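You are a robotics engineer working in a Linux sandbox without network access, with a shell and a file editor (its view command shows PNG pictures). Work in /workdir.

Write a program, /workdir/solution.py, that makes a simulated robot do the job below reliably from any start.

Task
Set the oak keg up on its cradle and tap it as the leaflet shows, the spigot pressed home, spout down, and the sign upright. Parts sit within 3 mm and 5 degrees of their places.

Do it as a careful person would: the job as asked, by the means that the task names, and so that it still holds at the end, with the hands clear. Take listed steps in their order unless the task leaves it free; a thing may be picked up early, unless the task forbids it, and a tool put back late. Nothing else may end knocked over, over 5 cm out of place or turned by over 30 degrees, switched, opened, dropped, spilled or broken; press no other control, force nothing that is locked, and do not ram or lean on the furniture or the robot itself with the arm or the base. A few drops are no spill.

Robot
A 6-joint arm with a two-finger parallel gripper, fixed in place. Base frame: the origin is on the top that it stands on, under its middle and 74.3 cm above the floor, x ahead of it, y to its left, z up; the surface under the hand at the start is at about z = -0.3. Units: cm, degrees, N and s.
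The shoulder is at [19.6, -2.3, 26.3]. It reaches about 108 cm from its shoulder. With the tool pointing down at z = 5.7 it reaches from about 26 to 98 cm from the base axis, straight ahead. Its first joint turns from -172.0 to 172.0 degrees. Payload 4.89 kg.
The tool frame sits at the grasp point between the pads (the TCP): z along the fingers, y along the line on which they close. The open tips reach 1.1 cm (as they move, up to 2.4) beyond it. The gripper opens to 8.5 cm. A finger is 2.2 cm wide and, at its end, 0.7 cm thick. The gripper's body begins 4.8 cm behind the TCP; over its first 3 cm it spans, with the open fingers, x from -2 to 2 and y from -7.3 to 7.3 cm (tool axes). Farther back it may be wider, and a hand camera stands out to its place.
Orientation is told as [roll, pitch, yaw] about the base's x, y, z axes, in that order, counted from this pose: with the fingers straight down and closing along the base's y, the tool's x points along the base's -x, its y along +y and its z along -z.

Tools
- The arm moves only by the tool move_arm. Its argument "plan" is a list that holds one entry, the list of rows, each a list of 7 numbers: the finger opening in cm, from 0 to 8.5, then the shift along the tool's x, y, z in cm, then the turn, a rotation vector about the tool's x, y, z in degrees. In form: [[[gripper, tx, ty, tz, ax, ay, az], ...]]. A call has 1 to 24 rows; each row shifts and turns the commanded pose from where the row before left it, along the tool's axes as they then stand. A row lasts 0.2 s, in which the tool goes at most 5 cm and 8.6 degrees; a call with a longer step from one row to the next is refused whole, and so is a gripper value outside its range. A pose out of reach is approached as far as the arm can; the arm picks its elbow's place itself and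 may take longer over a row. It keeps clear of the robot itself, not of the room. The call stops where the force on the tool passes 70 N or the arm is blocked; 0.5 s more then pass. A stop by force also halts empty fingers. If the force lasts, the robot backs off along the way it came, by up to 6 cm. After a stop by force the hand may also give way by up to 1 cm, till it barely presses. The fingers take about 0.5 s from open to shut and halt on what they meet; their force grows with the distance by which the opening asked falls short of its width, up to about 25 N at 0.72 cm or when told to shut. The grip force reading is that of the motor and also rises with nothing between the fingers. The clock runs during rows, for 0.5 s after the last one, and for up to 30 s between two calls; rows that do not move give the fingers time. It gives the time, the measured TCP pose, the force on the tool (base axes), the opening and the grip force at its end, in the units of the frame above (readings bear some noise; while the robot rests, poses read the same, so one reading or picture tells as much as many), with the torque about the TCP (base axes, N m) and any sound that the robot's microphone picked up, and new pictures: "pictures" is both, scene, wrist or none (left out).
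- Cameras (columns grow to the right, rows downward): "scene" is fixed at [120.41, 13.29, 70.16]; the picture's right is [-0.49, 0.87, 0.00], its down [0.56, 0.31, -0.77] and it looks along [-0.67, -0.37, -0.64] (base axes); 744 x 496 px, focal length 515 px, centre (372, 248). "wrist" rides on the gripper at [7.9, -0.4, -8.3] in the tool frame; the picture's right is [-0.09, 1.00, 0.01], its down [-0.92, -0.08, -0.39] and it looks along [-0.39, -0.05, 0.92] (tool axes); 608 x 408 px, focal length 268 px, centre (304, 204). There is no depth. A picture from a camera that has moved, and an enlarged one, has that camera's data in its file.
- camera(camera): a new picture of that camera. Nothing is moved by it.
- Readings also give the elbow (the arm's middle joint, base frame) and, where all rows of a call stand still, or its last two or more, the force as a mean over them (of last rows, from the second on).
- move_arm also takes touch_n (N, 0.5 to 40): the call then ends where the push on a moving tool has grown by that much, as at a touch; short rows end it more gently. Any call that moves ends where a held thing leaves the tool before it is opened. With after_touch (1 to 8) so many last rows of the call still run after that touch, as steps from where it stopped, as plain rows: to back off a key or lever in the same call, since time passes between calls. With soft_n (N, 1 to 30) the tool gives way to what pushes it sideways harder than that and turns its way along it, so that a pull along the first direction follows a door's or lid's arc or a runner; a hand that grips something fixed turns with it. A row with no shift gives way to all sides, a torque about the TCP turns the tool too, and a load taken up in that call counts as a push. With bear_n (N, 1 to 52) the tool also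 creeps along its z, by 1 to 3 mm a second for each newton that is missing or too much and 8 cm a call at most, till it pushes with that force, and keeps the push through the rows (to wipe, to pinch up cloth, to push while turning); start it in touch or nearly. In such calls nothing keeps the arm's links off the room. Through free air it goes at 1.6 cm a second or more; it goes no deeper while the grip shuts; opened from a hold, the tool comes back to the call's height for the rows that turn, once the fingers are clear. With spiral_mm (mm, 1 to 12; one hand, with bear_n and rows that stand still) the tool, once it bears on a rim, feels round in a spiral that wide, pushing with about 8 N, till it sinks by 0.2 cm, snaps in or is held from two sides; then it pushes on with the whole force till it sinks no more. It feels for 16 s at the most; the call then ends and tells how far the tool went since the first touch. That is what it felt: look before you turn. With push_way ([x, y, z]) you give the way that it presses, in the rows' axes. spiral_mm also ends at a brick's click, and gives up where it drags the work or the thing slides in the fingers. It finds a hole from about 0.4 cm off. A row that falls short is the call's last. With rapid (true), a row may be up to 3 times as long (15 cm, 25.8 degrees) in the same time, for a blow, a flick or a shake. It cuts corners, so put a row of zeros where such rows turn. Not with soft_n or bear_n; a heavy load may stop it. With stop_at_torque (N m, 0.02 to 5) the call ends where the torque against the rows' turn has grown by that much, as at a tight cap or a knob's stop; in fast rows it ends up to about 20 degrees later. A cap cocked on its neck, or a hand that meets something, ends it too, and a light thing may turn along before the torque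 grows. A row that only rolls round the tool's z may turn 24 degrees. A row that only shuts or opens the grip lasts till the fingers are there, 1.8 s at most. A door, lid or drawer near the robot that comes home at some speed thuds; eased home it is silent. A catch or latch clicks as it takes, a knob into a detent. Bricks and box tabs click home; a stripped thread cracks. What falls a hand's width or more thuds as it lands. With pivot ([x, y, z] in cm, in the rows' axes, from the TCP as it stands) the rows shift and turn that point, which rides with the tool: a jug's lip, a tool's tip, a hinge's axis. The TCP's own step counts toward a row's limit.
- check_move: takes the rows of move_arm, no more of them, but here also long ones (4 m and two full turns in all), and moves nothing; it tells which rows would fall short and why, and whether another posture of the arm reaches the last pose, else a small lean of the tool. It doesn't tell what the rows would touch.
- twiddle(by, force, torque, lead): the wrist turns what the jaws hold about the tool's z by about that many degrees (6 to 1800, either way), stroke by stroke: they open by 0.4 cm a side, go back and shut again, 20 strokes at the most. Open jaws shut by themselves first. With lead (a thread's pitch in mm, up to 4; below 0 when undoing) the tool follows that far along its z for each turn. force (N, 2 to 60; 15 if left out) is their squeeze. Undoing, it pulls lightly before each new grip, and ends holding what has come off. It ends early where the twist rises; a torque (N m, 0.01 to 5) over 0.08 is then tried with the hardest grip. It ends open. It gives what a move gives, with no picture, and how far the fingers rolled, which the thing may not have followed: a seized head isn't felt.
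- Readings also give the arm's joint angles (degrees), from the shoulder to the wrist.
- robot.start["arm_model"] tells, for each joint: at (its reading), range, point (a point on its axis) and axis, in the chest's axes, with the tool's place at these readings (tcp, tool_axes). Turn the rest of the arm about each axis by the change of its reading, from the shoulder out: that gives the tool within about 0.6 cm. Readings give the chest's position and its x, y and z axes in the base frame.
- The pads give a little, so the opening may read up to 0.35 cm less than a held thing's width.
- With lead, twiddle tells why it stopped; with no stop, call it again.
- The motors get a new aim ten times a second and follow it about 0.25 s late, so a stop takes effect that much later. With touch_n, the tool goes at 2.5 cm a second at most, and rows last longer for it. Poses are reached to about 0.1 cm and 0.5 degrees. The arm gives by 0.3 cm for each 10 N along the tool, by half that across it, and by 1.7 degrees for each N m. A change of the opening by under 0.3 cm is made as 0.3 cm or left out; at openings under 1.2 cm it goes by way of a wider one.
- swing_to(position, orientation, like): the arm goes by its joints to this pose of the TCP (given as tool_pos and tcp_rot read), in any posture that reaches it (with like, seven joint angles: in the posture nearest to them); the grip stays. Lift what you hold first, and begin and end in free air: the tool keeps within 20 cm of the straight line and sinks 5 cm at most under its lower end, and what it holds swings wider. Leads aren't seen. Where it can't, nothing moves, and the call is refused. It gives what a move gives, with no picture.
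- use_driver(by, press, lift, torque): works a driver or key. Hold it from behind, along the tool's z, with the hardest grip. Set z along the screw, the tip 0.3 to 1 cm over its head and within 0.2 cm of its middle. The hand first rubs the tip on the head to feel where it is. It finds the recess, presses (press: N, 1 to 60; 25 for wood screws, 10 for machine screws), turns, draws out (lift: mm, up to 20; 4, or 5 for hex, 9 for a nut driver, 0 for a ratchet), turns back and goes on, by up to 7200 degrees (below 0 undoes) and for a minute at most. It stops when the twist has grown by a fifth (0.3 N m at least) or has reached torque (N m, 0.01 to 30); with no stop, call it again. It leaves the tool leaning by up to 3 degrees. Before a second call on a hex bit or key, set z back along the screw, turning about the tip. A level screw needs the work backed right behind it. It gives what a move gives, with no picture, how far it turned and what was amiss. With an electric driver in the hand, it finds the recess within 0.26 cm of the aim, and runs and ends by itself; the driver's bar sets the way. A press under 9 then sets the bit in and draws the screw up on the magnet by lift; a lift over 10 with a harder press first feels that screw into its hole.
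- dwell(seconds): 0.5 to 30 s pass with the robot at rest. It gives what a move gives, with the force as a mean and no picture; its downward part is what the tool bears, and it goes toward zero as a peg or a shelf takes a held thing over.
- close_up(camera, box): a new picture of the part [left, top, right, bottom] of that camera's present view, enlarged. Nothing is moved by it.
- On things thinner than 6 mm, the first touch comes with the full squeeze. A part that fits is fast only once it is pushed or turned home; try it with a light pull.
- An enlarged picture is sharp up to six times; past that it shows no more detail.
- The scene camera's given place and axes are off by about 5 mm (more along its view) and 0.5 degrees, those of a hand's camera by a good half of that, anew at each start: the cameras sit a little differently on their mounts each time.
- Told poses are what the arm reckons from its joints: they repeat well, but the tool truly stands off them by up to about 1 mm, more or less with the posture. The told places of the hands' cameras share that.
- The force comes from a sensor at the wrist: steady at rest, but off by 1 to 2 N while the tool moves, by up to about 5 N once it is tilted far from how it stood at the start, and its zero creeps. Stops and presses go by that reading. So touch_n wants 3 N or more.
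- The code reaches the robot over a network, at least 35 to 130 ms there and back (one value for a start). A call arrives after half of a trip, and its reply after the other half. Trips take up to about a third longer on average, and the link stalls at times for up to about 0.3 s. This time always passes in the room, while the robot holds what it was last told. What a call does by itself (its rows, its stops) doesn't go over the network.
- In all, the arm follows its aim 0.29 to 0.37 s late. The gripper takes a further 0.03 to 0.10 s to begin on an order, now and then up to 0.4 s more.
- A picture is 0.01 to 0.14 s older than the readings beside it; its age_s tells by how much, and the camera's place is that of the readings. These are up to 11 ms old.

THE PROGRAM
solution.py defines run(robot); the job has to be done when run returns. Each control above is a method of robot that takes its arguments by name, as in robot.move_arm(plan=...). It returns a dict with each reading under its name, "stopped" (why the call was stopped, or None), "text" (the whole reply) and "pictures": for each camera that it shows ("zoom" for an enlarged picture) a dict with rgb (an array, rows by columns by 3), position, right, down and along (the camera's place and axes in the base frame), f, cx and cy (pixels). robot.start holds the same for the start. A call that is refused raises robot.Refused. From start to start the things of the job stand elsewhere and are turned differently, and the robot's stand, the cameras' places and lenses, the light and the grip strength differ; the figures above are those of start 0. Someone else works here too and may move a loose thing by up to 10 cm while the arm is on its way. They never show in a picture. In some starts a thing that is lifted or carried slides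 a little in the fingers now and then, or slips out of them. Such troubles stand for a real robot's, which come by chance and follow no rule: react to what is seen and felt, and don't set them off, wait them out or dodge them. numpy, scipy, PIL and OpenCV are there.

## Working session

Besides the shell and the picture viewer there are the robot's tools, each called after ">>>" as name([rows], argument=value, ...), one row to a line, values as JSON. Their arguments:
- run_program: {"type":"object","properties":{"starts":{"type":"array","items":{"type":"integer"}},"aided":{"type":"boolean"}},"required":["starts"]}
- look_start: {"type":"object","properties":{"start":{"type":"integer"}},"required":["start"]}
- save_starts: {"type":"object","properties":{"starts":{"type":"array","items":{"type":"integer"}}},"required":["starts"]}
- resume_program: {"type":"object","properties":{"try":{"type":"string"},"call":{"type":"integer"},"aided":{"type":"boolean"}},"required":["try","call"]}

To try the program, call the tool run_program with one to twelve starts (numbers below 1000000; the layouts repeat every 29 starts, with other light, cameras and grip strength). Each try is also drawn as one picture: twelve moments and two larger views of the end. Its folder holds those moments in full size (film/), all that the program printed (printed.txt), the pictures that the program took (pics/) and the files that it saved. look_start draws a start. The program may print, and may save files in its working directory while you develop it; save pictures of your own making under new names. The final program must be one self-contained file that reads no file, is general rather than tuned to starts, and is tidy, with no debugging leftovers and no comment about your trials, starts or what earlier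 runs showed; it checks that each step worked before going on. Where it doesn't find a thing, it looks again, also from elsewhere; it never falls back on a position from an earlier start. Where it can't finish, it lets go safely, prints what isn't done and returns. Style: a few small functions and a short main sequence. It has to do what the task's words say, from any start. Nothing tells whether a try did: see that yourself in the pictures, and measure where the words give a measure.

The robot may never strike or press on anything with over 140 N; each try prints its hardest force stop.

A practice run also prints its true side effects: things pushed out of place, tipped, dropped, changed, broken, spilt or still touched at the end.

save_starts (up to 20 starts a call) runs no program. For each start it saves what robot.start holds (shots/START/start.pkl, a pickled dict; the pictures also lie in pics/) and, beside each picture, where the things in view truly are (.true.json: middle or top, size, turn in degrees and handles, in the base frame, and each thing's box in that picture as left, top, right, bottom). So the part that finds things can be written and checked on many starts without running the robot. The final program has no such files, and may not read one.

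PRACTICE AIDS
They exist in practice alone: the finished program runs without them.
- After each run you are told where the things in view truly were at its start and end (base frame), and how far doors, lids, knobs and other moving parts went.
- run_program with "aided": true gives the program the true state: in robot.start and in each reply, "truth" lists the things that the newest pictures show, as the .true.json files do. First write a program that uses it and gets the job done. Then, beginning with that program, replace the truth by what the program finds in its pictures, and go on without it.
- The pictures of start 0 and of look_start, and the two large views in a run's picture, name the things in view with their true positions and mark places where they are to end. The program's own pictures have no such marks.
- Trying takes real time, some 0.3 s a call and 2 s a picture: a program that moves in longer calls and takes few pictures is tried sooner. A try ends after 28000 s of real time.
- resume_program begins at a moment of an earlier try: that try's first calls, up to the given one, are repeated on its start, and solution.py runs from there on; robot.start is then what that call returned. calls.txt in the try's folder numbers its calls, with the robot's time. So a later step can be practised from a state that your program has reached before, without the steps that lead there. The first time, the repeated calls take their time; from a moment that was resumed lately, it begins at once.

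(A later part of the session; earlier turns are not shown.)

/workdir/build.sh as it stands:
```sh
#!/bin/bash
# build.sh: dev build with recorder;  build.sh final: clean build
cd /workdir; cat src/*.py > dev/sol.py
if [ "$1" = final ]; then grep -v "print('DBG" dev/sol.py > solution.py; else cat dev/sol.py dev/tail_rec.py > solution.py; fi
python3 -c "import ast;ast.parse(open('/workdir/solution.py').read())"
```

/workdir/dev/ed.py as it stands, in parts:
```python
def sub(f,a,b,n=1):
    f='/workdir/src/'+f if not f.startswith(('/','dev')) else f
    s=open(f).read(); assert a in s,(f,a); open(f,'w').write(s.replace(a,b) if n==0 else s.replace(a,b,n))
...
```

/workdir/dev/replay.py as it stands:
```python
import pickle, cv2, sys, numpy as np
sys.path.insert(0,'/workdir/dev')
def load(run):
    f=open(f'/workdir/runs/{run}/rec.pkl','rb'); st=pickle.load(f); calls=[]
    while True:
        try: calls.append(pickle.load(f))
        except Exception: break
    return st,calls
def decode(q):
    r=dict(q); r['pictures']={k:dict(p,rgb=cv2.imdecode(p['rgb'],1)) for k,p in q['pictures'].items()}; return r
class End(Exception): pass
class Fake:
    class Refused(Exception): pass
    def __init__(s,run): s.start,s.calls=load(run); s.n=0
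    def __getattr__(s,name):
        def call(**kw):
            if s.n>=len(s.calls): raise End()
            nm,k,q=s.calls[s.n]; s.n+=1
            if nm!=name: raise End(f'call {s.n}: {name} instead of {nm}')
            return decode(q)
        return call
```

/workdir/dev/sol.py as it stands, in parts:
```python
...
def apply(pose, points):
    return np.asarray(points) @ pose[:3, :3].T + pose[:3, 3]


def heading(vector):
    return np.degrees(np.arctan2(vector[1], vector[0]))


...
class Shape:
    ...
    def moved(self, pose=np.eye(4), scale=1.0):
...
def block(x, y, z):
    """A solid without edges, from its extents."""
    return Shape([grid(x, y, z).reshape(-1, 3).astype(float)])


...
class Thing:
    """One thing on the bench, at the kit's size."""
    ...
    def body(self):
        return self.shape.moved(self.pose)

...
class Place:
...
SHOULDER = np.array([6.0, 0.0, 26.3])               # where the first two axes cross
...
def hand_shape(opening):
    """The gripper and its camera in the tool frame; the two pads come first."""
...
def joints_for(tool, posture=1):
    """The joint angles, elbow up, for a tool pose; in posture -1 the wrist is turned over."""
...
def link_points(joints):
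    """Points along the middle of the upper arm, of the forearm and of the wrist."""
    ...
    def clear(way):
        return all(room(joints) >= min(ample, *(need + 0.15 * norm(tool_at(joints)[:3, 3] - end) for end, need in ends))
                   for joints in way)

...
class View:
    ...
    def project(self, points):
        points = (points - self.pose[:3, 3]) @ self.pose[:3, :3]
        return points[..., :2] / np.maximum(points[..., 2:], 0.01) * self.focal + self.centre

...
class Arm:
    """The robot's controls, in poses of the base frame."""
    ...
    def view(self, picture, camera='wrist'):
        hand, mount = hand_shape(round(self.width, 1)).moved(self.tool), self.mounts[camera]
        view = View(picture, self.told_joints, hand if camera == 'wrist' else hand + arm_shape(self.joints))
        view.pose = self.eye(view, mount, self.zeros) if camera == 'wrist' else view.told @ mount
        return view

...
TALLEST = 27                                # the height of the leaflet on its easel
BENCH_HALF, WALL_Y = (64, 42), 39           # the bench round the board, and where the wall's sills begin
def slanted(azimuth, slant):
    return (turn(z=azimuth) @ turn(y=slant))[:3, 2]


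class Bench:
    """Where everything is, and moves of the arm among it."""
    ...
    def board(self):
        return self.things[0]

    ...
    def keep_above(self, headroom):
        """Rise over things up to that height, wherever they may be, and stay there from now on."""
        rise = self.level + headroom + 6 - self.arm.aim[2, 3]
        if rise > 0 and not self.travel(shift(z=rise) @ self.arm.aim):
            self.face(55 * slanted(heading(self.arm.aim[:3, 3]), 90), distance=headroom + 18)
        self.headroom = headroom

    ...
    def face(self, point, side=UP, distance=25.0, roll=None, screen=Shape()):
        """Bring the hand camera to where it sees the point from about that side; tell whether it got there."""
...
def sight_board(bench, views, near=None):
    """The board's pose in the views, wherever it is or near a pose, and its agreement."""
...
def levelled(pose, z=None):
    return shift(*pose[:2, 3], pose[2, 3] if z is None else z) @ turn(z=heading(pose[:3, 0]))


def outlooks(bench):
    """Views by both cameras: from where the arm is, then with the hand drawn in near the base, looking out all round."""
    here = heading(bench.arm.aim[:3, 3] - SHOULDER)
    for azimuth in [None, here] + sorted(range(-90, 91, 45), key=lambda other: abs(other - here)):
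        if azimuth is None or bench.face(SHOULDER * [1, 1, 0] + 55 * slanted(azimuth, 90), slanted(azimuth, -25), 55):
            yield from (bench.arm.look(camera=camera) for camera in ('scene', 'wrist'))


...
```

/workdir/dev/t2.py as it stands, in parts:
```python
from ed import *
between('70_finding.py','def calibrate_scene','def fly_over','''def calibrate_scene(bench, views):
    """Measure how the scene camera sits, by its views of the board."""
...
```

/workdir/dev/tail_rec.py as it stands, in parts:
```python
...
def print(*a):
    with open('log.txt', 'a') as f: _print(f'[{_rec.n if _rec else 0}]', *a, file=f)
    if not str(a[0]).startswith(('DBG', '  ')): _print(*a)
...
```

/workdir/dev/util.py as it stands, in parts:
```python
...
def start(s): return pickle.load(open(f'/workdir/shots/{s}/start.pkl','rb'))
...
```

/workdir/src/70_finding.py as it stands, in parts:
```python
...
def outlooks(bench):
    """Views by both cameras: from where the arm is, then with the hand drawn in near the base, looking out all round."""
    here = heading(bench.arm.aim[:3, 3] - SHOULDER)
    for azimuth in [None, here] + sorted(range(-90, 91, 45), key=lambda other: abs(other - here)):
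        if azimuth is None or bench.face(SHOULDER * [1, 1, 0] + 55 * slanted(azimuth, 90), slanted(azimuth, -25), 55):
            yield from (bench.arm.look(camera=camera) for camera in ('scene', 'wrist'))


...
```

```bash
cd /workdir && cat > dev/outlook_test.py <<'EOF'
# kinematic test of the board search's outlooks against the true wall
from st import *
import os,time
class R: pass
path=[]
def follow(s,poses,**o): s.aim=poses[-1]; path.extend(poses)
Arm.follow=follow; Arm.allows=lambda s,p:True
Arm.look=lambda s,points=None,camera='wrist': (camera,s.aim.copy())
for n in sorted(int(s) for s in os.listdir('/workdir/shots') if s.isdigit()):
    if not (2900<=n<2929 or n>3030): continue
    r=R(); r.start=pickle.load(open(f'/workdir/shots/{n}/start.pkl','rb')); b=Bench(r)
    pose,agreed=max((sight_board(b,[b.arm.view(r.start['pictures'][c],c)]) for c in ('scene','wrist')),key=lambda f:f[1])
    true=Bench(r); true.things=[Thing('board',0.965,levelled(pose,1))]
    wall=block((-200,200),(WALL_Y,200),(0,150)).moved(true.top)
    def gap():
        g=[]
        for p in path:
            j=joints_for(p); u,f,w=link_points(j)
            g.append(min(wall.gap(apply(p,hand_shape(8.5).skin),30),wall.gap(np.r_[f,w],35)-5))
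        return round(float(min(g,default=30)),1)
    b.keep_above(TALLEST); a0=b.arm.aim.copy(); path.clear(); path.append(a0); g0=gap(); seen=[]; t=time.process_time()
    for cam,aim in outlooks(b):
        if cam=='wrist':
            v=b.arm.first['wrist']; px=v.project(apply(v.told@inv(aim@b.arm.lens),true.board.body.corners))
            inside=((px>0)&(px<v.size)).all(); seen.append((int(norm((aim[:3,3]-SHOULDER)[:2])),int(inside)))
    g1=gap(); t=time.process_time()-t
    b.arm.aim=a0; path.clear(); b.things=true.things; ok=b.face(true.board.pose[:3,3],distance=43)
    print(n,'az',round(heading(pose[:3,3]-SHOULDER)),'start gap',g0,'outlook gap',g1,seen,'face',ok,gap(),round(t,1),flush=True)
EOF
T=580 ./P dev/outlook_test.py
```

```text
2900 az -29 start gap 23.2 outlook gap 23.2 [(44, 1), (42, 1), (38, 1), (39, 0), (44, 0), (45, 0), (44, 0)] face True 23.1 1.6
2901 az -57 start gap 21.5 outlook gap 15.7 [(49, 0), (43, 0), (44, 1), (43, 0), (38, 1), (44, 0), (43, 0)] face True 21.5 1.6
2902 az -15 start gap 30.0 outlook gap 18.6 [(45, 1), (43, 0), (37, 1), (43, 0), (38, 0), (44, 0), (43, 0)] face True 28.8 1.6
2903 az 67 start gap 30.0 outlook gap 14.7 [(44, 1), (43, 1), (43, 1), (44, 0), (43, 0), (44, 0), (38, 0)] face True 27.3 1.5
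2904 az -26 start gap 16.5 outlook gap 16.5 [(44, 1), (38, 0), (39, 0), (38, 1), (44, 0), (45, 0), (44, 0)] face True 16.5 1.6
2905 az -21 start gap 30.0 outlook gap 26.2 [(48, 0), (44, 1), (44, 1), (44, 0), (44, 1), (44, 0), (39, 0)] face True 23.3 1.7
2906 az -26 start gap 19.0 outlook gap 17.9 [(44, 0), (44, 0), (44, 0), (44, 0), (44, 0), (39, 0), (44, 0)] face True 19.0 1.6
2907 az -39 start gap 30.0 outlook gap 27.5 [(38, 1), (44, 1), (38, 1), (44, 0), (39, 0), (45, 0), (44, 0)] face True 29.2 1.6
2908 az -19 start gap 23.5 outlook gap 16.2 [(43, 0), (44, 0), (44, 0), (44, 0), (44, 0), (44, 0), (39, 0)] face True 21.1 1.5
2909 az -9 start gap 30.0 outlook gap 18.0 [(40, 1), (44, 1), (38, 1), (44, 0), (39, 0), (45, 0), (44, 0)] face True 28.4 1.5
2910 az -5 start gap 30.0 outlook gap 21.3 [(37, 1), (38, 1), (44, 1), (38, 0), (38, 0), (44, 0), (39, 0)] face True 29.0 1.5
2911 az -65 start gap 30.0 outlook gap 18.0 [(53, 1), (44, 1), (42, 1), (37, 0), (43, 0), (44, 0), (43, 0)] face True 29.6 1.4
2912 az -37 start gap 30.0 outlook gap 27.3 [(47, 1), (38, 1), (37, 1), (44, 0), (39, 0), (45, 0), (44, 0)] face True 30.0 1.5
2913 az 0 start gap 8.8 outlook gap 8.8 [(51, 0), (44, 0), (38, 0), (39, 0), (44, 0), (45, 0), (44, 0)] face True 8.8 1.6
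2914 az -25 start gap 0.7 outlook gap 0.7 [(56, 0), (37, 0), (38, 0), (37, 1), (43, 0), (44, 0), (43, 0)] face True 0.7 1.6
2915 az -38 start gap 30.0 outlook gap 28.7 [(53, 0), (43, 1), (43, 0), (44, 1), (44, 0), (38, 0), (43, 0)] face True 28.3 1.6
2916 az 14 start gap 30.0 outlook gap 16.8 [(51, 0), (43, 0), (37, 1), (44, 0), (44, 1), (44, 0), (39, 0)] face True 26.1 1.6
2917 az -65 start gap 30.0 outlook gap 19.3 [(56, 1), (45, 1), (39, 1), (37, 0), (43, 0), (44, 0), (44, 0)] face True 29.5 1.6
2918 az -46 start gap 30.0 outlook gap 30.0 [(49, 1), (43, 1), (44, 1), (43, 1), (39, 0), (44, 0), (43, 0)] face True 30.0 1.6
2919 az -40 start gap 30.0 outlook gap 28.8 [(41, 0), (43, 1), (43, 1), (44, 1), (44, 0), (39, 0), (43, 0)] face True 28.1 1.6
2920 az -20 start gap 30.0 outlook gap 20.4 [(45, 1), (44, 1), (44, 1), (44, 0), (44, 1), (44, 0), (39, 0)] face True 23.7 1.6
2921 az -67 start gap 30.0 outlook gap 16.1 [(79, 1), (45, 1), (38, 1), (37, 0), (43, 0), (44, 0), (43, 0)] face True 22.9 3.3
2922 az -41 start gap 18.9 outlook gap 18.9 [(52, 1), (44, 1), (44, 1), (39, 0), (44, 0), (45, 0), (44, 0)] face True 18.9 1.6
2923 az -29 start gap 30.0 outlook gap 26.7 [(38, 1), (43, 1), (37, 1), (43, 0), (38, 0), (44, 0), (43, 0)] face True 28.9 1.6
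2924 az -41 start gap 21.7 outlook gap 21.7 [(54, 1), (43, 1), (37, 1), (39, 0), (44, 0), (45, 0), (44, 0)] face True 21.7 1.6
2925 az -63 start gap 30.0 outlook gap 19.2 [(55, 0), (43, 1), (43, 1), (38, 1), (44, 0), (45, 0), (44, 0)] face True 23.6 1.5
2926 az -39 start gap 30.0 outlook gap 26.8 [(55, 0), (44, 1), (44, 1), (45, 1), (45, 0), (39, 0), (44, 0)] face True 28.1 1.6
2927 az 69 start gap 30.0 outlook gap 13.1 [(44, 1), (44, 1), (44, 1), (44, 1), (44, 0), (44, 0), (39, 0)] face True 23.7 1.5
2928 az -38 start gap 16.0 outlook gap 16.0 [(55, 1), (44, 1), (44, 1), (39, 0), (44, 0), (45, 0), (44, 0)] face True 16.0 1.6
3033 az -65 start gap 30.0 outlook gap 20.9 [(79, 1), (50, 1), (42, 1), (37, 0), (43, 0), (44, 0), (44, 0)] face True 21.9 2.5
3037 az -68 start gap 30.0 outlook gap 12.6 [(79, 1), (54, 1), (43, 1), (38, 0), (44, 0), (45, 0), (44, 0)] face True 22.0 9.3
```

```bash
cd /workdir && cat > tmp/e_fb.py <<'EOF'
from ed import *
sub('70_finding.py',"bench.face(SHOULDER * [1, 1, 0] + 55 * slanted(azimuth, 90), slanted(azimuth, -25), 55)","bench.face(SHOULDER * [1, 1, 0] + 45 * slanted(azimuth, 90), slanted(azimuth, -8), 58)")
EOF
./P tmp/e_fb.py && ./build.sh && T=580 ./P dev/outlook_test.py
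```

```text
2900 az -29 start gap 23.2 outlook gap 21.8 [(44, 1), (47, 1), (47, 1), (39, 0), (39, 0), (41, 0), (48, 0)] face True 23.1 1.7
2901 az -57 start gap 21.5 outlook gap 10.9 [(49, 0), (47, 0), (48, 0), (48, 0), (42, 1), (48, 0), (48, 0)] face True 21.5 1.7
2902 az -15 start gap 30.0 outlook gap 13.1 [(45, 1), (47, 1), (48, 1), (48, 1), (42, 0), (48, 0), (48, 0)] face True 28.8 1.7
2903 az 67 start gap 30.0 outlook gap 10.1 [(44, 1), (45, 1), (45, 1), (46, 0), (47, 0), (47, 0), (42, 0)] face True 27.3 1.7
2904 az -26 start gap 16.5 outlook gap 16.5 [(44, 1), (38, 1), (39, 0), (38, 1), (39, 1), (41, 0), (48, 0)] face True 16.5 1.7
2905 az -21 start gap 30.0 outlook gap 18.1 [(48, 0), (48, 1), (48, 1), (48, 0), (48, 1), (48, 0), (42, 0)] face True 23.3 1.8
2906 az -26 start gap 19.0 outlook gap 13.8 [(44, 0), (48, 0), (48, 0), (48, 0), (48, 0), (42, 0), (48, 0)] face True 19.0 1.7
2907 az -39 start gap 30.0 outlook gap 24.2 [(38, 1), (39, 1), (38, 1), (39, 0), (39, 1), (40, 0), (48, 0)] face True 29.2 1.7
2908 az -19 start gap 23.5 outlook gap 11.7 [(43, 0), (48, 0), (48, 0), (49, 0), (49, 0), (48, 0), (42, 0)] face True 21.1 1.8
2909 az -9 start gap 30.0 outlook gap 14.5 [(40, 1), (48, 1), (48, 1), (49, 1), (42, 0), (48, 0), (49, 0)] face True 28.4 1.7
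2910 az -5 start gap 30.0 outlook gap 15.2 [(37, 1), (49, 1), (49, 1), (49, 0), (49, 0), (49, 0), (42, 0)] face True 29.0 1.8
2911 az -65 start gap 30.0 outlook gap 19.7 [(53, 1), (44, 1), (39, 1), (38, 0), (39, 0), (40, 0), (48, 0)] face True 29.6 1.7
2912 az -37 start gap 30.0 outlook gap 25.0 [(47, 1), (48, 1), (47, 1), (48, 0), (39, 1), (40, 0), (48, 0)] face True 30.0 1.7
2913 az 0 start gap 8.8 outlook gap 8.8 [(51, 0), (47, 1), (48, 1), (39, 0), (39, 1), (40, 0), (48, 0)] face True 8.8 1.7
2914 az -25 start gap 0.7 outlook gap 0.7 [(56, 0), (45, 1), (38, 0), (37, 1), (38, 1), (40, 0), (47, 0)] face True 0.7 1.7
2915 az -38 start gap 30.0 outlook gap 21.0 [(53, 0), (48, 0), (48, 0), (48, 1), (48, 0), (42, 0), (48, 0)] face True 28.3 1.8
2916 az 14 start gap 30.0 outlook gap 12.6 [(51, 0), (47, 1), (47, 1), (48, 0), (48, 0), (48, 0), (42, 0)] face True 26.1 1.7
2917 az -65 start gap 30.0 outlook gap 20.9 [(56, 1), (44, 1), (39, 1), (38, 0), (39, 0), (40, 0), (48, 0)] face True 29.5 1.6
2918 az -46 start gap 30.0 outlook gap 24.5 [(49, 1), (48, 1), (48, 1), (48, 0), (42, 1), (48, 0), (48, 0)] face True 30.0 1.7
2919 az -40 start gap 30.0 outlook gap 21.2 [(41, 0), (48, 1), (48, 1), (48, 1), (48, 0), (42, 1), (48, 0)] face True 28.1 1.8
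2920 az -20 start gap 30.0 outlook gap 12.5 [(45, 1), (48, 1), (48, 1), (48, 0), (48, 0), (48, 0), (42, 0)] face True 23.7 1.8
2921 az -67 start gap 30.0 outlook gap 26.8 [(79, 1), (27, 1), (27, 1), (28, 0), (27, 0), (28, 0), (42, 0)] face True 22.9 3.1
2922 az -41 start gap 18.9 outlook gap 18.9 [(52, 1), (38, 1), (37, 1), (39, 1), (39, 0), (40, 0), (48, 0)] face True 18.9 1.7
2923 az -29 start gap 30.0 outlook gap 18.3 [(38, 1), (48, 1), (48, 1), (48, 1), (42, 0), (48, 0), (48, 0)] face True 28.9 1.7
2924 az -41 start gap 21.7 outlook gap 21.7 [(54, 1), (47, 1), (47, 1), (38, 1), (38, 0), (40, 0), (48, 0)] face True 21.7 1.7
2925 az -63 start gap 30.0 outlook gap 21.0 [(55, 0), (39, 1), (39, 1), (38, 1), (39, 0), (41, 0), (48, 0)] face True 23.6 1.7
2926 az -39 start gap 30.0 outlook gap 19.1 [(55, 0), (49, 1), (49, 1), (49, 1), (49, 0), (42, 0), (49, 0)] face True 28.1 1.8
2927 az 69 start gap 30.0 outlook gap 8.6 [(44, 1), (46, 1), (47, 1), (48, 0), (48, 0), (48, 0), (42, 0)] face True 23.7 1.7
2928 az -38 start gap 16.0 outlook gap 16.0 [(55, 1), (46, 1), (47, 1), (39, 1), (39, 0), (40, 0), (48, 0)] face True 16.0 1.6
3033 az -65 start gap 30.0 outlook gap 22.6 [(79, 1), (41, 1), (39, 1), (38, 0), (39, 0), (40, 0), (48, 0)] face True 21.9 3.7
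3037 az -68 start gap 30.0 outlook gap 14.3 [(79, 1), (43, 1), (39, 1), (38, 1), (39, 0), (41, 0), (48, 0)] face True 22.0 3.9
```

```bash
cd /workdir && sed -e 's/if not (2900<=n<2929 or n>3030): continue/if n not in (2906,2908): continue/' -e 's/seen.append((int(norm((aim\[:3,3\]-SHOULDER)\[:2\])),int(inside)))/print(px.min(0).round(),px.max(0).round(),(aim@b.arm.lens)[:3,3].round(),pose[:3,3].round())/' dev/outlook_test.py > tmp/o.py && ./P tmp/o.py; cat src/75_planning.py
```

```text
[  23. -217.] [301.  96.] [42. -7. 42.] [ 35. -14.  -0.]
[  99. -171.] [290.  54.] [46. -7. 58.] [ 35. -14.  -0.]
[  35. -176.] [244.  53.] [47.  0. 58.] [ 35. -14.  -0.]
[ 238. -163.] [439.  94.] [ 34. -30.  58.] [ 35. -14.  -0.]
[-134. -629.] [ 207. -131.] [36. 28. 58.] [ 35. -14.  -0.]
[409. -21.] [620. 172.] [ 11. -37.  57.] [ 35. -14.  -0.]
[ -458. -1036.] [  73. -424.] [ 6. 41. 58.] [ 35. -14.  -0.]
2906 az -26 start gap 19.0 outlook gap 13.8 [] face True 19.0 1.7
[-94. -89.] [152. 141.] [33. 26. 42.] [ 35. -10.   3.]
[ 13. -85.] [186.  93.] [38. 27. 58.] [ 35. -10.   3.]
[  20. -280.] [201.  16.] [34. 30. 58.] [ 35. -10.   3.]
[ 177. -158.] [331.  51.] [47. -0. 58.] [ 35. -10.   3.]
[ -59. -748.] [ 239. -294.] [ 6. 41. 58.] [ 35. -10.   3.]
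[ 329. -149.] [519. 100.] [ 34. -30.  58.] [ 35. -10.   3.]
[456.   0.] [689. 194.] [ 11. -37.  57.] [ 35. -10.   3.]
2908 az -19 start gap 23.5 outlook gap 11.7 [] face True 21.1 1.7
# ---------------------------------------------------------------- choosing grips

@dataclass(eq=False)
class Hold:
    """A thing's pose in the tool frame, by one of its grips."""
    pose: np.ndarray
    grip: Grip
    cost: float


@dataclass
class Stance:
    """How the hand stands at a thing, where it waits open before or after, and where it holds the thing clear."""
    tool: np.ndarray
    posture: int
    opening: float
    away: np.ndarray
    hover: np.ndarray
    cost: float


@lru_cache(maxsize=None)
def holds(thing):
    """All ways to hold a thing, the best first: in the middle of the pads, by their ends, or by their corners."""
    found = []
    for grip, lean, flip in itertools.product(thing.grips, (*range(-170, 181, 10), -5, 5), (0, 180)):
        if flip and thing.repeat < 360 and abs(grip.frame[2, 1]) < 0.5:     # the same as on a likeness of the thing
            continue
        facing = grip.frame @ turn(z=flip) @ DOWN @ turn(y=lean)
        slant = min(180 - tilt(facing), 70)
        end_on = max(30 - angle(facing[:3, :3] @ HAND_CAMERA, UP), 0)       # the camera should see the thing's foot
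        for aside, depth, cost in [(0, grip.depth, 0), (0, 0.35, 20), (0, 0.15, 45), (-0.7, 0.38, 35), (0.7, 0.38, 35),
                                   (0, 0, 70), (-0.9, 0.1, 70), (0.9, 0.1, 70)]:
            tool = facing @ shift(aside, 0, depth - tip_reach(grip.width))
            found.append(Hold(inv(tool), grip, grip.cost + cost + 0.3 * slant + 0.01 * slant ** 2 + 2 * end_on))
    return sorted(found, key=lambda hold: hold.cost)


@lru_cache(maxsize=None)
def only_pads_touch(thing, hold):
    hand, skin = hand_shape(round(hold.grip.width + 0.25, 1)), apply(hold.pose, thing.shape.skin)
    return hand.gap(skin, 1) > 0.05 and hand.gap(skin * [1, 0, 1] - [0, 0, 0.5], 1) > 0.05


def strain(tool, posture):
    """What it costs to be near the joints' limits; infinite beyond them."""
    free = leeway(joints_for(tool, posture))
    return 2 * np.maximum(15 - free, 0).sum() + 60 * (posture < 0) if free.min() > 0 else np.inf


def stance(tool, posture, width, place, obstacles, least):
    """The stance for a tool pose at a place, or None where there is no room."""
    def room(pose, opening, most=3.0):
        return clearance(joints_for(pose, posture), opening, obstacles, most=most) if strain(pose, posture) < np.inf else -1

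    shut = room(tool, width, 0.7)
    asides = (0, 4, -4) if shut > least and room(place.before(0.7) @ tool, width, 0.7) > least - 0.1 else ()
    aside = next((aside for aside in asides if room(place.before(HOVER, aside) @ tool, width, 0.7) > least), None)
    for spare in (2.0, 1.2, 0.7) if aside is not None else ():
        opening, hover = min(width + spare, 8.5), place.before(HOVER, aside) @ tool
        there = min(shut, room(tool, opening, 0.7))
        for back in (-tool[:3, 2], UP, 0.6 * (UP - tool[:3, 2])) if there > least else ():
            away = shift(*5 * back) @ tool
            if all(room(pose, opening, 0.7) > min(there, 0.6) - 0.05 for pose in straight(tool, away, 1.3)):
                cost = strain(tool, posture) + 10 * (2 - spare) + 20 * (0.7 - there) + 5 * (3 - room(away, opening))
                blind = obstacles.hides(apply(hover, HAND_CAMERA), (place.before(0.2) @ place.goal)[None, :3, 3])[0]
                return Stance(tool, posture, opening, away, hover, cost + 20 * blind + 6 * abs(aside))
    return None


def stance_at(bench, thing, place, hold, width, obstacles, least=0.07):
    """The best stance for a thing that is held so at a place, or None."""
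    tools = thing.likenesses(place.goal) @ inv(hold)
    lowest = (tools[:, 2, :3] @ hand_shape(round(width, 1)).corners.T).min(1) + tools[:, 2, 3] - bench.level
    postures = (1, -1) if norm(place.goal[:2, 3] - SHOULDER[:2]) < 40 else (1,)
    options = itertools.product(tools[(tools[:, 2, 2] < 0.1) & (lowest > least)], postures)
    best = None
    for tool, posture in sorted(options, key=lambda option: strain(*option)):
        if strain(tool, posture) + 3 < (best.cost if best else np.inf) and not bench.bars(tool):
            found = stance(tool, posture, width, place, obstacles, least)
            best = found if found and (not best or found.cost < best.cost) else best
    return best


def far_over(thing):
    """Whether it is a keg that has rolled too far to be righted with one grip."""
    return thing.name == 'keg' and tilt(thing.pose) > 70 and abs(thing.pose[2, 1]) < 0.5


def righting(thing):
    """The moves that roll a fallen keg upright on the bench, or half way; the fingers cannot hold it out sideways."""
    if thing.name != 'keg' or tilt(thing.pose) < 7:
        return []
    spot = shift(*thing.middle[:2], thing.body.corners[:, 2].min())
    axis = slanted(heading(thing.pose[:3, 2]) - 90, 90)
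    return [spot @ thing.resting(turn(*axis * by) @ scaled(thing.pose, 0)) @ inv(thing.pose)
            for by in np.linspace(0, tilt(thing.pose) / (2 if far_over(thing) else 1), 24)]


def stops(bench, thing):
    """Places to put a thing down meanwhile: in its holder, or any way up on the roomiest spot near by."""
    if thing.name == 'keg':         # it is too heavy to be held out sideways
        return [bench.spot(seat @ turn(z=yaw), 1.6, 6) for seat in bench.holder_seats(thing) for yaw in (0, 180)]
    others = bench.bodies(thing) + block((-11, 11), (-22, 10), (0, 15)).moved(bench.top)

    def merit(spot):
        reach = norm(spot[:2] - SHOULDER[:2])
        room = others.gap(spot + np.outer([0.2, 6, 12], UP), 16)
        return room - 0.06 * norm(spot - thing.middle) - 0.5 * max(abs(reach - 60) - 12, 0)

    spots = grid(np.arange(-48, 49, 3), np.arange(-18, 19, 3), [0]).reshape(-1, 3)
    spot = bench.top @ shift(*max(spots, key=lambda spot: merit(apply(bench.top, spot))))
    holder = [] if thing.home is None else [bench.spot(thing.home, 1.6, 6)]
    return holder + [bench.spot(spot @ turn(z=yaw) @ rest) for rest in thing.rests[not KINDS[thing.name].stands:]
                     for yaw in range(0, (thing.repeat or 1) if abs(rest[2, 2]) > 0.99 else 360, 90)]


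class Planner:
    """Chooses how to take one thing from where it lies to a place."""

    def __init__(self, bench, thing):
        self.bench, self.thing, self.stances = bench, thing, {}
        self.obstacles = bench.obstacles(thing, *bench.riders(thing))
        self.riders = sum((rider.body for rider in bench.riders(thing)), Shape())
        self.here, self.righting = bench.spot(thing.pose, 1), righting(thing)[::-3]

    def stance(self, place, hold):
        if (id(place), hold) not in self.stances:
            obstacles = self.obstacles + self.riders if place is self.here else self.obstacles
            found = stance_at(self.bench, self.thing, place, hold.pose, hold.grip.width, obstacles)
            far = place is self.here and norm(self.thing.middle[:2] - SHOULDER[:2]) > 85
            self.stances[id(place), hold] = found or far and hold.grip.width < 2.7 and self.twisted_stance(hold)
        return self.stances[id(place), hold]

    def twisted_stance(self, hold):
        """A stance at a narrow thing that cannot be reached squarely: the closing fingers turn it on the bench."""
        thing = self.thing
        pivot = shift(*(thing.pose @ hold.grip.frame)[:3, 3])
        for twist in 15, -15, 25, -25, 35, -35:
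            place = self.bench.spot(pivot @ turn(z=twist) @ inv(pivot) @ thing.pose, 1)
            found = stance_at(self.bench, thing, place, hold.pose, min(hold.grip.width + 4, 8), self.obstacles + thing.body)
            if found and self.bench.bodies(thing).gap(apply(place.goal, thing.shape.skin), 1) > 0.5:
                found.cost += 20 + 2 * abs(twist)
                return found
        return None

    def suits(self, hold, *places):
        places = sorted(places, key=lambda place: abs(place.goal[2, 2]))        # lying things leave the fewest choices
        if not only_pads_touch(self.thing, hold) or not all(self.stance(place, hold) for place in places):
            return False
        takes = [self.stance(place, hold) for place in places if place is self.here]
        return all(clearance(joints_for(roll @ take.tool, take.posture), hold.grip.width, self.obstacles) > 0
                   for take in takes for roll in self.righting)

    def shared_hold(self, a, b):
        """The best hold that suits both places, or None."""
        best, least = None, np.inf
        for hold in holds(self.thing):
            if hold.cost + 10 < least and self.suits(hold, a, b):
                cost = hold.cost + self.stance(a, hold).cost + self.stance(b, hold).cost
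                best, least = (hold, cost) if cost < least else (best, least)
        return best

    def next_move(self, places):
        """The hold, the stance to take it, and one of the places or else a stop on the way there; or None."""
        meanwhile = stops(self.bench, self.thing)
        for _ in range(4) if self.shared_hold(self.here, self.here) else ():
            for place in places:
                hold = self.shared_hold(self.here, place)
                if hold:
                    return hold, self.stance(self.here, hold), place
            places = [stop for stop in meanwhile if any(self.shared_hold(place, stop) for place in places)]
        return None
```

```bash
cd /workdir && cat src/80_handling.py; sed -n '/^class Place/,$p' src/20_kit.py; grep -n -i "sign" src/20_kit.py
```

```text
# ---------------------------------------------------------------- handling things

def notice_moved(bench, view, thing):
    """Mark the loose things round a thing that the view should show and doesn't."""
    for other in bench.loose():
        screen = bench.bodies(other)
        if 0 < norm(other.middle - thing.middle) < 22 and view.sees(other.body.corners, screen).mean() > 0.7:
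            other.known = fit_pose(other.shape, [view], other.pose, RESTING, 0.3, screen)[1] > 0.3 / max(thing.tries, 1) ** 0.5
            print('DBG   neighbour', other.name, round(fit_pose(other.shape, [view], other.pose, RESTING, 0.3, screen)[1], 2))
            if not other.known:
                raise Trouble(f'the {other.name} is not where it was')


def grasp(bench, thing, hold, take):
    """Shut the fingers on a thing, after a last look at it from close by."""
    arm, planned = bench.arm, thing.pose
    arm.opening = take.opening
    if not bench.approach(take.posture, take.away, take.tool, take.hover):
        raise Trouble(f'there is no way to the {thing.name}')
    notice_moved(bench, arm.look(), thing)
    pose, agreed = refit(thing.shape, [arm.look(thing.body.corners)], planned, UNMOVED, bench.bodies(thing))
    print('DBG before', thing.name, offset(planned, pose).round(2), round(agreed, 2), 'lean', round(180 - tilt(take.tool)), 'cost', round(hold.cost), round(take.cost))
    if agreed < DOUBTFUL or norm(apply(pose - planned, thing.shape.corners), axis=1).max() > 0.5:
        thing.pose, thing.known = pose if agreed > SURE else planned, False
        raise Trouble(f'the {thing.name} is not where it was')
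    tool = bench.unsunk(thing, pose) @ inv(planned) @ take.tool
    touched = arm.slide_to(tool, 0.5, touch_n=5)
    if not touched or norm((tool - arm.tool)[:3, 3]) < 0.25:
        arm.set_opening(0)
    print('DBG grip', arm.width, round(hold.grip.width, 2), arm.force, touched)
    if abs(arm.width - hold.grip.width) > 0.35:
        arm.set_opening(take.opening)
        arm.slide_to(take.away, 1.5)
        thing.known = False
        raise Trouble(f'the fingers did not get the {thing.name}')
    held = inv(arm.tool) @ tool @ hold.pose
    bench.held, bench.hold, bench.held_width = thing, shift(y=-(held @ hold.grip.frame)[1, 3]) @ held, arm.width


def measure_hold(bench, view, enough=1.0):
    """Correct how the thing sits in the hand, by the hand camera's view and one from the scene camera,
    unless the first agrees well enough as it is; tell whether they show it there."""
    thing, tool, screen = bench.held, bench.arm.tool, bench.bodies()
    guess, pads = tool @ bench.hold, tool @ shift(z=tip_reach(bench.arm.width) - 0.7)
    bench.hold_agreed = before = agreement(thing.shape, [view], [guess], screen)
    if before > max(enough, DOUBTFUL):
        return True
    from_afar = bench.arm.look(apply(guess, thing.shape.corners), 'scene')
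    from_afar.doubt = bench.scene_doubt
    near = fit_pose(thing.shape, [view, from_afar], guess, IN_HAND, 0.35, screen, pads)
    far = refit(thing.shape, [view, from_afar], guess, IN_HAND, screen, pads)
    fits = [(pose, both, agreement(thing.shape, [view], [pose], screen)) for pose, both in (near, far)]
    pose, both, after = max(fits, key=lambda fit: fit[2] - 0.2 * norm(apply(fit[0] - guess, thing.shape.middle)))
    print('DBG hold', (offset(guess, pose)).round(2), round(before, 2), round(both, 2), round(after, 2))
    if (pose - guess)[2, 3] > 0.15 and after < before + 0.08:       # nothing slides upward by itself
        return before > DOUBTFUL
    if max(both, after) > DOUBTFUL:
        bench.hold, bench.hold_agreed = inv(tool) @ pose, after
    return max(both, after) > DOUBTFUL


def let_down(bench):
    """Lower the held thing onto whatever is under it, let go and draw back."""
    arm = bench.arm
    arm.slide_to(shift(z=bench.level - arm.aim[2, 3]) @ arm.aim, 0.3, touch_n=4)
    arm.set_opening(arm.width + 1.5)
    bench.lose_held()
    arm.slide_to(arm.aim @ shift(z=-5), 0.5, touch_n=6)


def work_loose(bench):
    """Begin to lift a thing with a round shank, and twist it to and fro for as long as it sticks."""
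    arm, pivot = bench.arm, shift(*bench.held.middle)
    zero = arm.feel()
    for _ in range(8):
        if all((zero - arm.feel(0.22 * UP))[2] < 7 for _ in range(2)):
            return
        print('DBG stuck', arm.force - zero)
        arm.follow([pivot @ turn(z=25 * np.sin(a)) @ inv(pivot) @ arm.aim for a in np.linspace(0, 2 * np.pi, 22)])
        bench.check_hold()


def lift(bench):
    arm, thing = bench.arm, bench.held
    if thing.name in ('handle', 'peg'):
        work_loose(bench)
    arm.slide_to(shift(z=1 + HOVER) @ arm.aim, 0.7)
    bench.check_hold()
    if not measure_hold(bench, arm.look(apply(arm.tool @ bench.hold, thing.shape.corners))):
        let_down(bench)
        raise Trouble(f'the {thing.name} did not sit in the hand as it should')


def carry(bench, place):
    """Bring the held thing close to a place; return the stance there, or None where there is no way."""
    there = stance_at(bench, bench.held, place, bench.hold, bench.arm.width, bench.obstacles(), -0.1)
    return there if there and bench.approach(there.posture, there.hover, there.tool, there.away) else None


def line_up(bench, place, goal, gap):
    """See the held thing and its place in one picture, and bring it to the gap before that; return the goal, corrected."""
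    arm, thing, base, close = bench.arm, bench.held, place.base, gap < 0.5
    view = arm.look(np.r_[apply(arm.tool @ bench.hold, thing.shape.corners), apply(place.goal, thing.shape.corners)])
    if not measure_hold(bench, view, bench.hold_agreed - 0.08 if close else 1):      # close up, their edges mingle
        raise Trouble(f'the {thing.name} does not sit in the hand as it should')
    screen = bench.bodies(base) + thing.shape.moved(arm.tool @ bench.hold)
    mark = place.mark.moved(scale=bench.scale) if place.mark else base.shape
    pose, agreed = fit_pose(mark, [view], base.pose, [0.06, 0.06, 0.05, 0.1, 0.1, 0.2], 0.2, screen)
    print('DBG base', offset(base.pose, pose).round(2), round(agreed, 2))
    goal = thing.likeness(pose @ place.seat if agreed > 0.3 else goal, arm.tool @ bench.hold)
    tool = place.before(gap) @ goal @ inv(bench.hold)
    for pose in tool, goal @ inv(bench.hold):
        if clearance(joints_for(pose, np.sign(arm.joints[4])), arm.width, bench.obstacles()) < -0.25:
            raise Trouble(f'the {thing.name} has slid too far in the fingers')
    if not arm.slide_to(tool, 0.5, touch_n=4) and close:
        arm.settle_at(tool)
    bench.check_hold()
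    print('DBG over', offset(goal, arm.tool @ bench.hold).round(2), arm.force)
    return goal


def missing(bench, place, goal):
    """How far the held thing has yet to go in."""
    return (goal - bench.arm.tool @ bench.hold)[:3, 3] @ place.way


def lower_in(bench, place, goal, zero):
    """Lower the thing till it touches, and feel round for the opening if that is early; tell whether it is in."""
    arm = bench.arm
    for _ in range(2):
        if missing(bench, place, goal) > 0.12 and (zero - arm.force) @ place.way < 3:
            arm.slide_to(shift(*(missing(bench, place, goal) + 0.5) * place.way) @ arm.aim, 0.15, touch_n=4)
            print('DBG down', offset(goal, arm.tool @ bench.hold).round(2), arm.force)
    if 0.3 < missing(bench, place, goal) < place.entry + 0.35 and place.push:
        if leeway(arm.joints).min() < 2.5:      # the robot's own search needs play in the joints
            return feel_in(bench, place, goal, zero)
        arm.follow([arm.aim] * 2, bear_n=place.push, spiral_mm=3, push_way=(place.way @ arm.aim[:3, :3]).tolist())
        print('DBG spiral', offset(goal, arm.tool @ bench.hold).round(2), arm.force)
    return missing(bench, place, goal) < 0.35 or not place.entry


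def feel_in(bench, place, goal, zero):
    """Enter in small steps till the thing snaps in or bears on its seat; tell whether it is in.
    On the rim it tries spots ever further round the goal; deeper in it gives way to the sideward push."""
    arm, way = bench.arm, place.way
    free_till, friction = (place.entry - 0.2, 7) if place.push > TIGHT else (0.35, 1.3)
    dodge, step, jams, spots, arm.heard = [], 0.2 * way, 0, 0, ''
    for _ in range(45):
        force = arm.feel(*dodge, step) - zero
        bench.check_hold()
        against, left, dodge = -force @ way, missing(bench, place, goal), []
        jammed = against > friction and left > free_till
        print('DBG step', offset(goal, arm.tool @ bench.hold).round(2)[:3], (force @ goal[:3, :3]).round(1), 'JAM' * int(jammed))
        if 'snap' in arm.heard or against > place.push and not jammed or left < (-1.2 if place.mark else -0.4):
            return 'snap' in arm.heard or not place.mark
        if jammed:
            jams += 1
            aside = 0.07 * (force + against * way) / norm(force + against * way)
            if place.entry - left < (0.12 if jams < 3 else 0.35):
                spots += 1
                spot = 0.08 * spots ** 0.5 * (turn(*137.5 * spots * way) @ goal)[:3, 0]
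                aside = spot + (goal - arm.tool @ bench.hold)[:3, 3] - left * way
            dodge = [-max(0.2, 0.05 * against) * way, aside]
        if spots > 9 or jams - spots > 5:
            break
        step = 0.2 * (way - KEG_DIP * UP * (place.mark is not None and left < 0))
    return False


def draw_keg_home(bench, place):
    """The push on the spigot slides the keg along its cradle: draw it back by the spigot."""
    for _ in range(2):
        back = missing(bench, place, place.base.place.goal @ place.seat) - 0.05
        if back < -0.06:
            print('DBG pull', back)
            bench.arm.feel(back * place.way + KEG_DIP * max(-back - 0.2, 0) * UP)


def enter(bench, place):
    """Aim the held thing and set it into its place; tell whether it went in, and else draw it back."""
    arm, entered = bench.arm, False
    zero, way_back = arm.feel(), [arm.aim]
    try:
        goal = line_up(bench, place, place.goal, 0.7)
        way_back.insert(0, arm.aim)
        entered = (lower_in if place.base is bench.board else feel_in)(bench, place, line_up(bench, place, goal, 0.3), zero)
        bench.check_hold()
    finally:
        for pose in way_back if bench.held and not entered else ():
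            arm.slide_to(pose, 0.5)
    return entered


def insert(bench, place):
    """Set the held thing into its place, on the board with up to three tries."""
    on_board = place.base is bench.board
    if not any(enter(bench, place) for _ in range(3 if on_board else 1)):
        for doubted in bench.loose() if on_board else [place.base]:
            doubted.known = False
        raise Trouble(f'the {bench.held.name} did not go in')


def release(bench, there):
    """Ease the push, let go and draw back."""
    arm, thing = bench.arm, bench.held
    if norm(arm.force) > 7:
        arm.follow([arm.tool] * 2)
    for one in bench.riders(thing) + [thing]:
        one.pose = arm.tool @ bench.hold @ inv(thing.pose) @ one.pose
    bench.held = None
    arm.set_opening(there.opening)
    arm.slide_to(arm.aim @ inv(there.tool) @ there.away, 1.5)


def put(bench, places):
    """Carry the held thing to the first of the places that can be reached, set it in, and see how it sits."""
    thing, keg = bench.held, bench.named('keg')[0]
    for place in places:
        there = carry(bench, place)
        if there:
            insert(bench, place)
            if place.mark:
                draw_keg_home(bench, place)
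            release(bench, there)
            inspect(bench, thing, bench.riders(thing) if place.base is bench.board else dict.fromkeys([keg, place.base]))
            print('DBG inspected', thing.name, offset(thing.likeness(place.goal, thing.pose), thing.pose).round(2))
            return
    raise Trouble(f'there is no way to put the {thing.name} there')


def free_hand(bench):
    """Put what is still in the hand on a free spot, or else straight down."""
    if bench.held:
        with suppress(Trouble):
            put(bench, stops(bench, bench.held))
    if bench.held:
        let_down(bench)


def press_home(bench, thing):
    """Press a tight part that has stuck short of its seat with the shut fingers."""
    arm = bench.arm
    on_top = shift(z=thing.shape.corners[:, 2].max() + tip_reach(0)) @ DOWN
    there = stance_at(bench, thing, Place(thing, np.eye(4)), inv(on_top), 0, bench.obstacles(thing))
    arm.opening, thing.pressed = 0, True
    if not there or not bench.travel(there.hover, there.posture):
        raise Trouble(f'there is no way to press the {thing.name}')
    arm.slide_to(there.tool, 0.3, touch_n=4)
    arm.follow([arm.aim] * 12, bear_n=48)
    arm.slide_to(there.away, 1.0)
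    inspect(bench, thing, [thing.place.base])


def move(bench, thing, places):
    """Take a thing to one of the places or one stop nearer to them; tell whether there is a grip for that."""
    thing.pose = bench.unsunk(thing, thing.pose)
    planner = Planner(bench, thing)
    plan = planner.next_move([planner.here] if far_over(thing) else places)
    if plan:
        hold, take, place = plan
        hold.cost += 15         # a further try will differ
        grasp(bench, thing, hold, take)
        bench.arm.follow([roll @ bench.arm.aim for roll in righting(thing)])
        if place is planner.here:
            let_down(bench)
        else:
            lift(bench)
            put(bench, [place])
    return bool(plan)


class Place:
    """Where a thing goes: its seat on a base, how far it enters there, with what push and along which way."""
    base: Thing
    seat: np.ndarray
    entry: float = 0
    push: float = 0
    inward: tuple = (0, 0, -1)
    mark: Shape = None      # what to aim by, where the base's own edges are hidden

    @property
    def goal(self):
        return self.base.pose @ self.seat

    @property
    def way(self):
        return self.base.pose[:3, :3] @ self.inward

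    def before(self, gap, aside=0.0):
        """The shift from the goal back to that gap before the opening."""
        return shift(*aside * np.cross([0, 0, 1], self.way) - (self.entry + gap) * self.way)

    def miss(self, thing):
        """How far the thing is short of this place or, where it can slide, off along it; how far in all; by what angle."""
        goal = thing.likeness(self.goal, thing.pose)
        off = apply(goal - thing.pose, thing.shape.middle)
        return off @ self.way if self.push else abs(off @ goal[:3, 1]), norm(off), norm(offset(goal, thing.pose)[3:])


26:RAIL_X, SADDLE_Y, SADDLE_Z, TAP_Y, SIGN_AT = 4.5, 4.5, 0.4, -11.25, (6.8, -12.8)
41:        + rectangle(*SIGN_AT, 0, 3.075, 0.35), floors=(BOARD_THICKNESS - SLOT_DEPTH, BOARD_THICKNESS)),
90:    'sign': Kind(
```

```bash
cd /workdir && cat dev/tail_rec.py; cat L S; echo '{"most":45}' > dev/cfg.json; ./build.sh
```

```text
# ---- dev recorder
import pickle as _pk, time as _tm, traceback as _tb, os as _os
_run = run
class _Rec:
    def __init__(s, robot):
        s._r = robot; s.start = robot.start; s.Refused = robot.Refused; s.n = 0
        if s.start['time_s'] > 0: s.start = dict(_pk.load(open('/workdir/shots/0/start.pkl', 'rb')), time_s=s.start['time_s'])
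        s.f = open('rec.pkl', 'wb'); _pk.dump(robot.start, s.f); s.busy = 0
    def __getattr__(s, name):
        def call(**kw):
            t = _tm.time(); r = getattr(s._r, name)(**kw); s.n += 1; s.busy += _tm.time() - t
            q = dict(r); q['pictures'] = {k: dict(p, rgb=cv2.imencode('.png', p['rgb'])[1]) for k, p in r.get('pictures', {}).items()}
            _pk.dump((name, kw, q), s.f)
            if r.get('stopped') and 'as much as was asked' not in r['stopped']: print(f'  STOP {r["stopped"]}')
            for k in r:
                if 'sound' in k or 'heard' in k: print(f'  SOUND {k}: {r[k]}')
            return r
        return call
_print = print
_rec = None
def print(*a):
    with open('log.txt', 'a') as f: _print(f'[{_rec.n if _rec else 0}]', *a, file=f)
    if not str(a[0]).startswith(('DBG', '  ')): _print(*a)
def run(robot):
    global _rec
    np.set_printoptions(precision=3, suppress=True, linewidth=200); cv2.setNumThreads(1)
    _rec = _Rec(robot); t = _tm.time()
    try: _run(_rec)
    except _Done: pass
    except Exception: print(_tb.format_exc(-3))
    print('real %.0f s, robot %.0f s, cpu %.0f' % (_tm.time() - t, _rec.busy, _tm.process_time())); _rec.f.close()

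# ---- dev: state dumps and resume
import json as _js
_cfg = _js.load(open('/workdir/dev/cfg.json'))
def _dump(bench, tag):
    a = bench.arm; r = a.robot; a.robot = None
    import sys; sys.modules.setdefault(Bench.__module__, type(sys)('m')).__dict__.update({k: globals()[k] for k in ('Bench', 'Arm', 'Thing', 'Shape', 'View', 'Grip', 'Place')})
    _pk.dump(bench, open(f'state_{_rec.n}_{tag}.pkl', 'wb')); a.robot = r
_survey, _advance = survey, advance
def survey(bench):
    if _rec.start['time_s'] > 0:
        import sys; sys.modules.setdefault(Bench.__module__, type(sys)('m')).__dict__.update({k: globals()[k] for k in ('Bench', 'Arm', 'Thing', 'Shape', 'View', 'Grip', 'Place')})
        if 'states' in _cfg: _cfg['state'] = min(_cfg['states'], key=lambda f: norm(_pk.load(open(f, 'rb')).arm.tool[:3, 3] - _rec._r.start['tool_pos']))
        bench.__dict__.update(_pk.load(open(_cfg['state'], 'rb')).__dict__); bench.arm.robot = _rec; bench.arm.heard = ''
        _rec.n = int(_cfg['state'].split('_')[-2])
        for t in bench.things:
            if t.name != 'leaflet': t.__dict__.update({k: v for k, v in Thing(t.name, bench.scale).__dict__.items() if k not in t.__dict__ or k in ('shape', 'grips', 'rests')})
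    else:
        _survey(bench)
class _Done(BaseException): pass
def advance(bench, part):
    for t in bench.things: t.views = []
    _dump(bench, part.name)
    if part.name == _cfg.get('stop') or _rec.n > _cfg.get('most', 900): raise _Done()
    print('DBG ====', part.name, part.known and np.round(part.place.miss(part), 2))
    _advance(bench, part)
if _cfg.get('patch'): exec(open(_cfg['patch']).read())
#!/bin/bash
# L [run-glob]: show a log (default newest)
d=$(ls -dt /workdir/runs/${1:-}* | head -1); sed 's/DBG //; s/  */ /g; s/\[ /[/g; s/ \]/]/g' $d/log.txt | cut -c1-${W:-140}
#!/bin/bash
# S runprefix: short summary of each log
for d in $(ls -d /workdir/runs/${1}*); do echo "## $(basename $d)"; python3 - $d <<'P'
import sys,re
out=[]; fs=[]; hs=[]
for l in open(sys.argv[1]+'/log.txt'):
    l=re.sub(r'  +',' ',l.rstrip()).replace('[ ','[').replace(' ]',']'); m=re.match(r'\[(\d+)\] (.*)',l)
    if not m: out.append(l[:150]); continue
    n,t=m.groups()
    if t.startswith('DBG found'): w=re.match(r'DBG found (\w+) \[(\S+).*?\] (\S+)',t); fs.append(w[1][:3]+t.split()[4][1:])
    elif t.startswith('DBG tumbled'): fs.append('t'+t.split()[3][1:])
    elif t.startswith('DBG opening'): fs.append('o'+t.split()[2][1:4])
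    elif t.startswith('DBG hold'): hs.append(float(t.split()[-2]))
    elif t.startswith('DBG ===='): w=t.split(); out.append(f'{n}:{w[2]}' + (t[t.index('['):] if '[' in t and float(w[4])<2 else ''))
    elif t.startswith('DBG final'):
        v=list(map(float,t[t.index('[')+1:t.index(']')].split()))
        if v[1]>0.2 or v[2]>2.5 or 'False' in t: out.append(t[4:])
    elif 'JAM' in t: out.append('J')
    elif t.startswith('DBG spiral'): out.append('spiral')
    elif t.startswith('DBG pull'): out.append('pull'+t[8:14])
    elif 'SOUND' in t: out.append('<'+t.split(': ')[1]+'>')
    elif 'STOP' in t:
        if 'sank' not in t: out.append(f'\n  {n} '+t[:70])
    elif not t.startswith('DBG'): out.append(f'\n  {n} '+t[:150])
print(' '.join(fs),'| hold min',min(hs,default=0)); print(' '.join(out))
P
done
```

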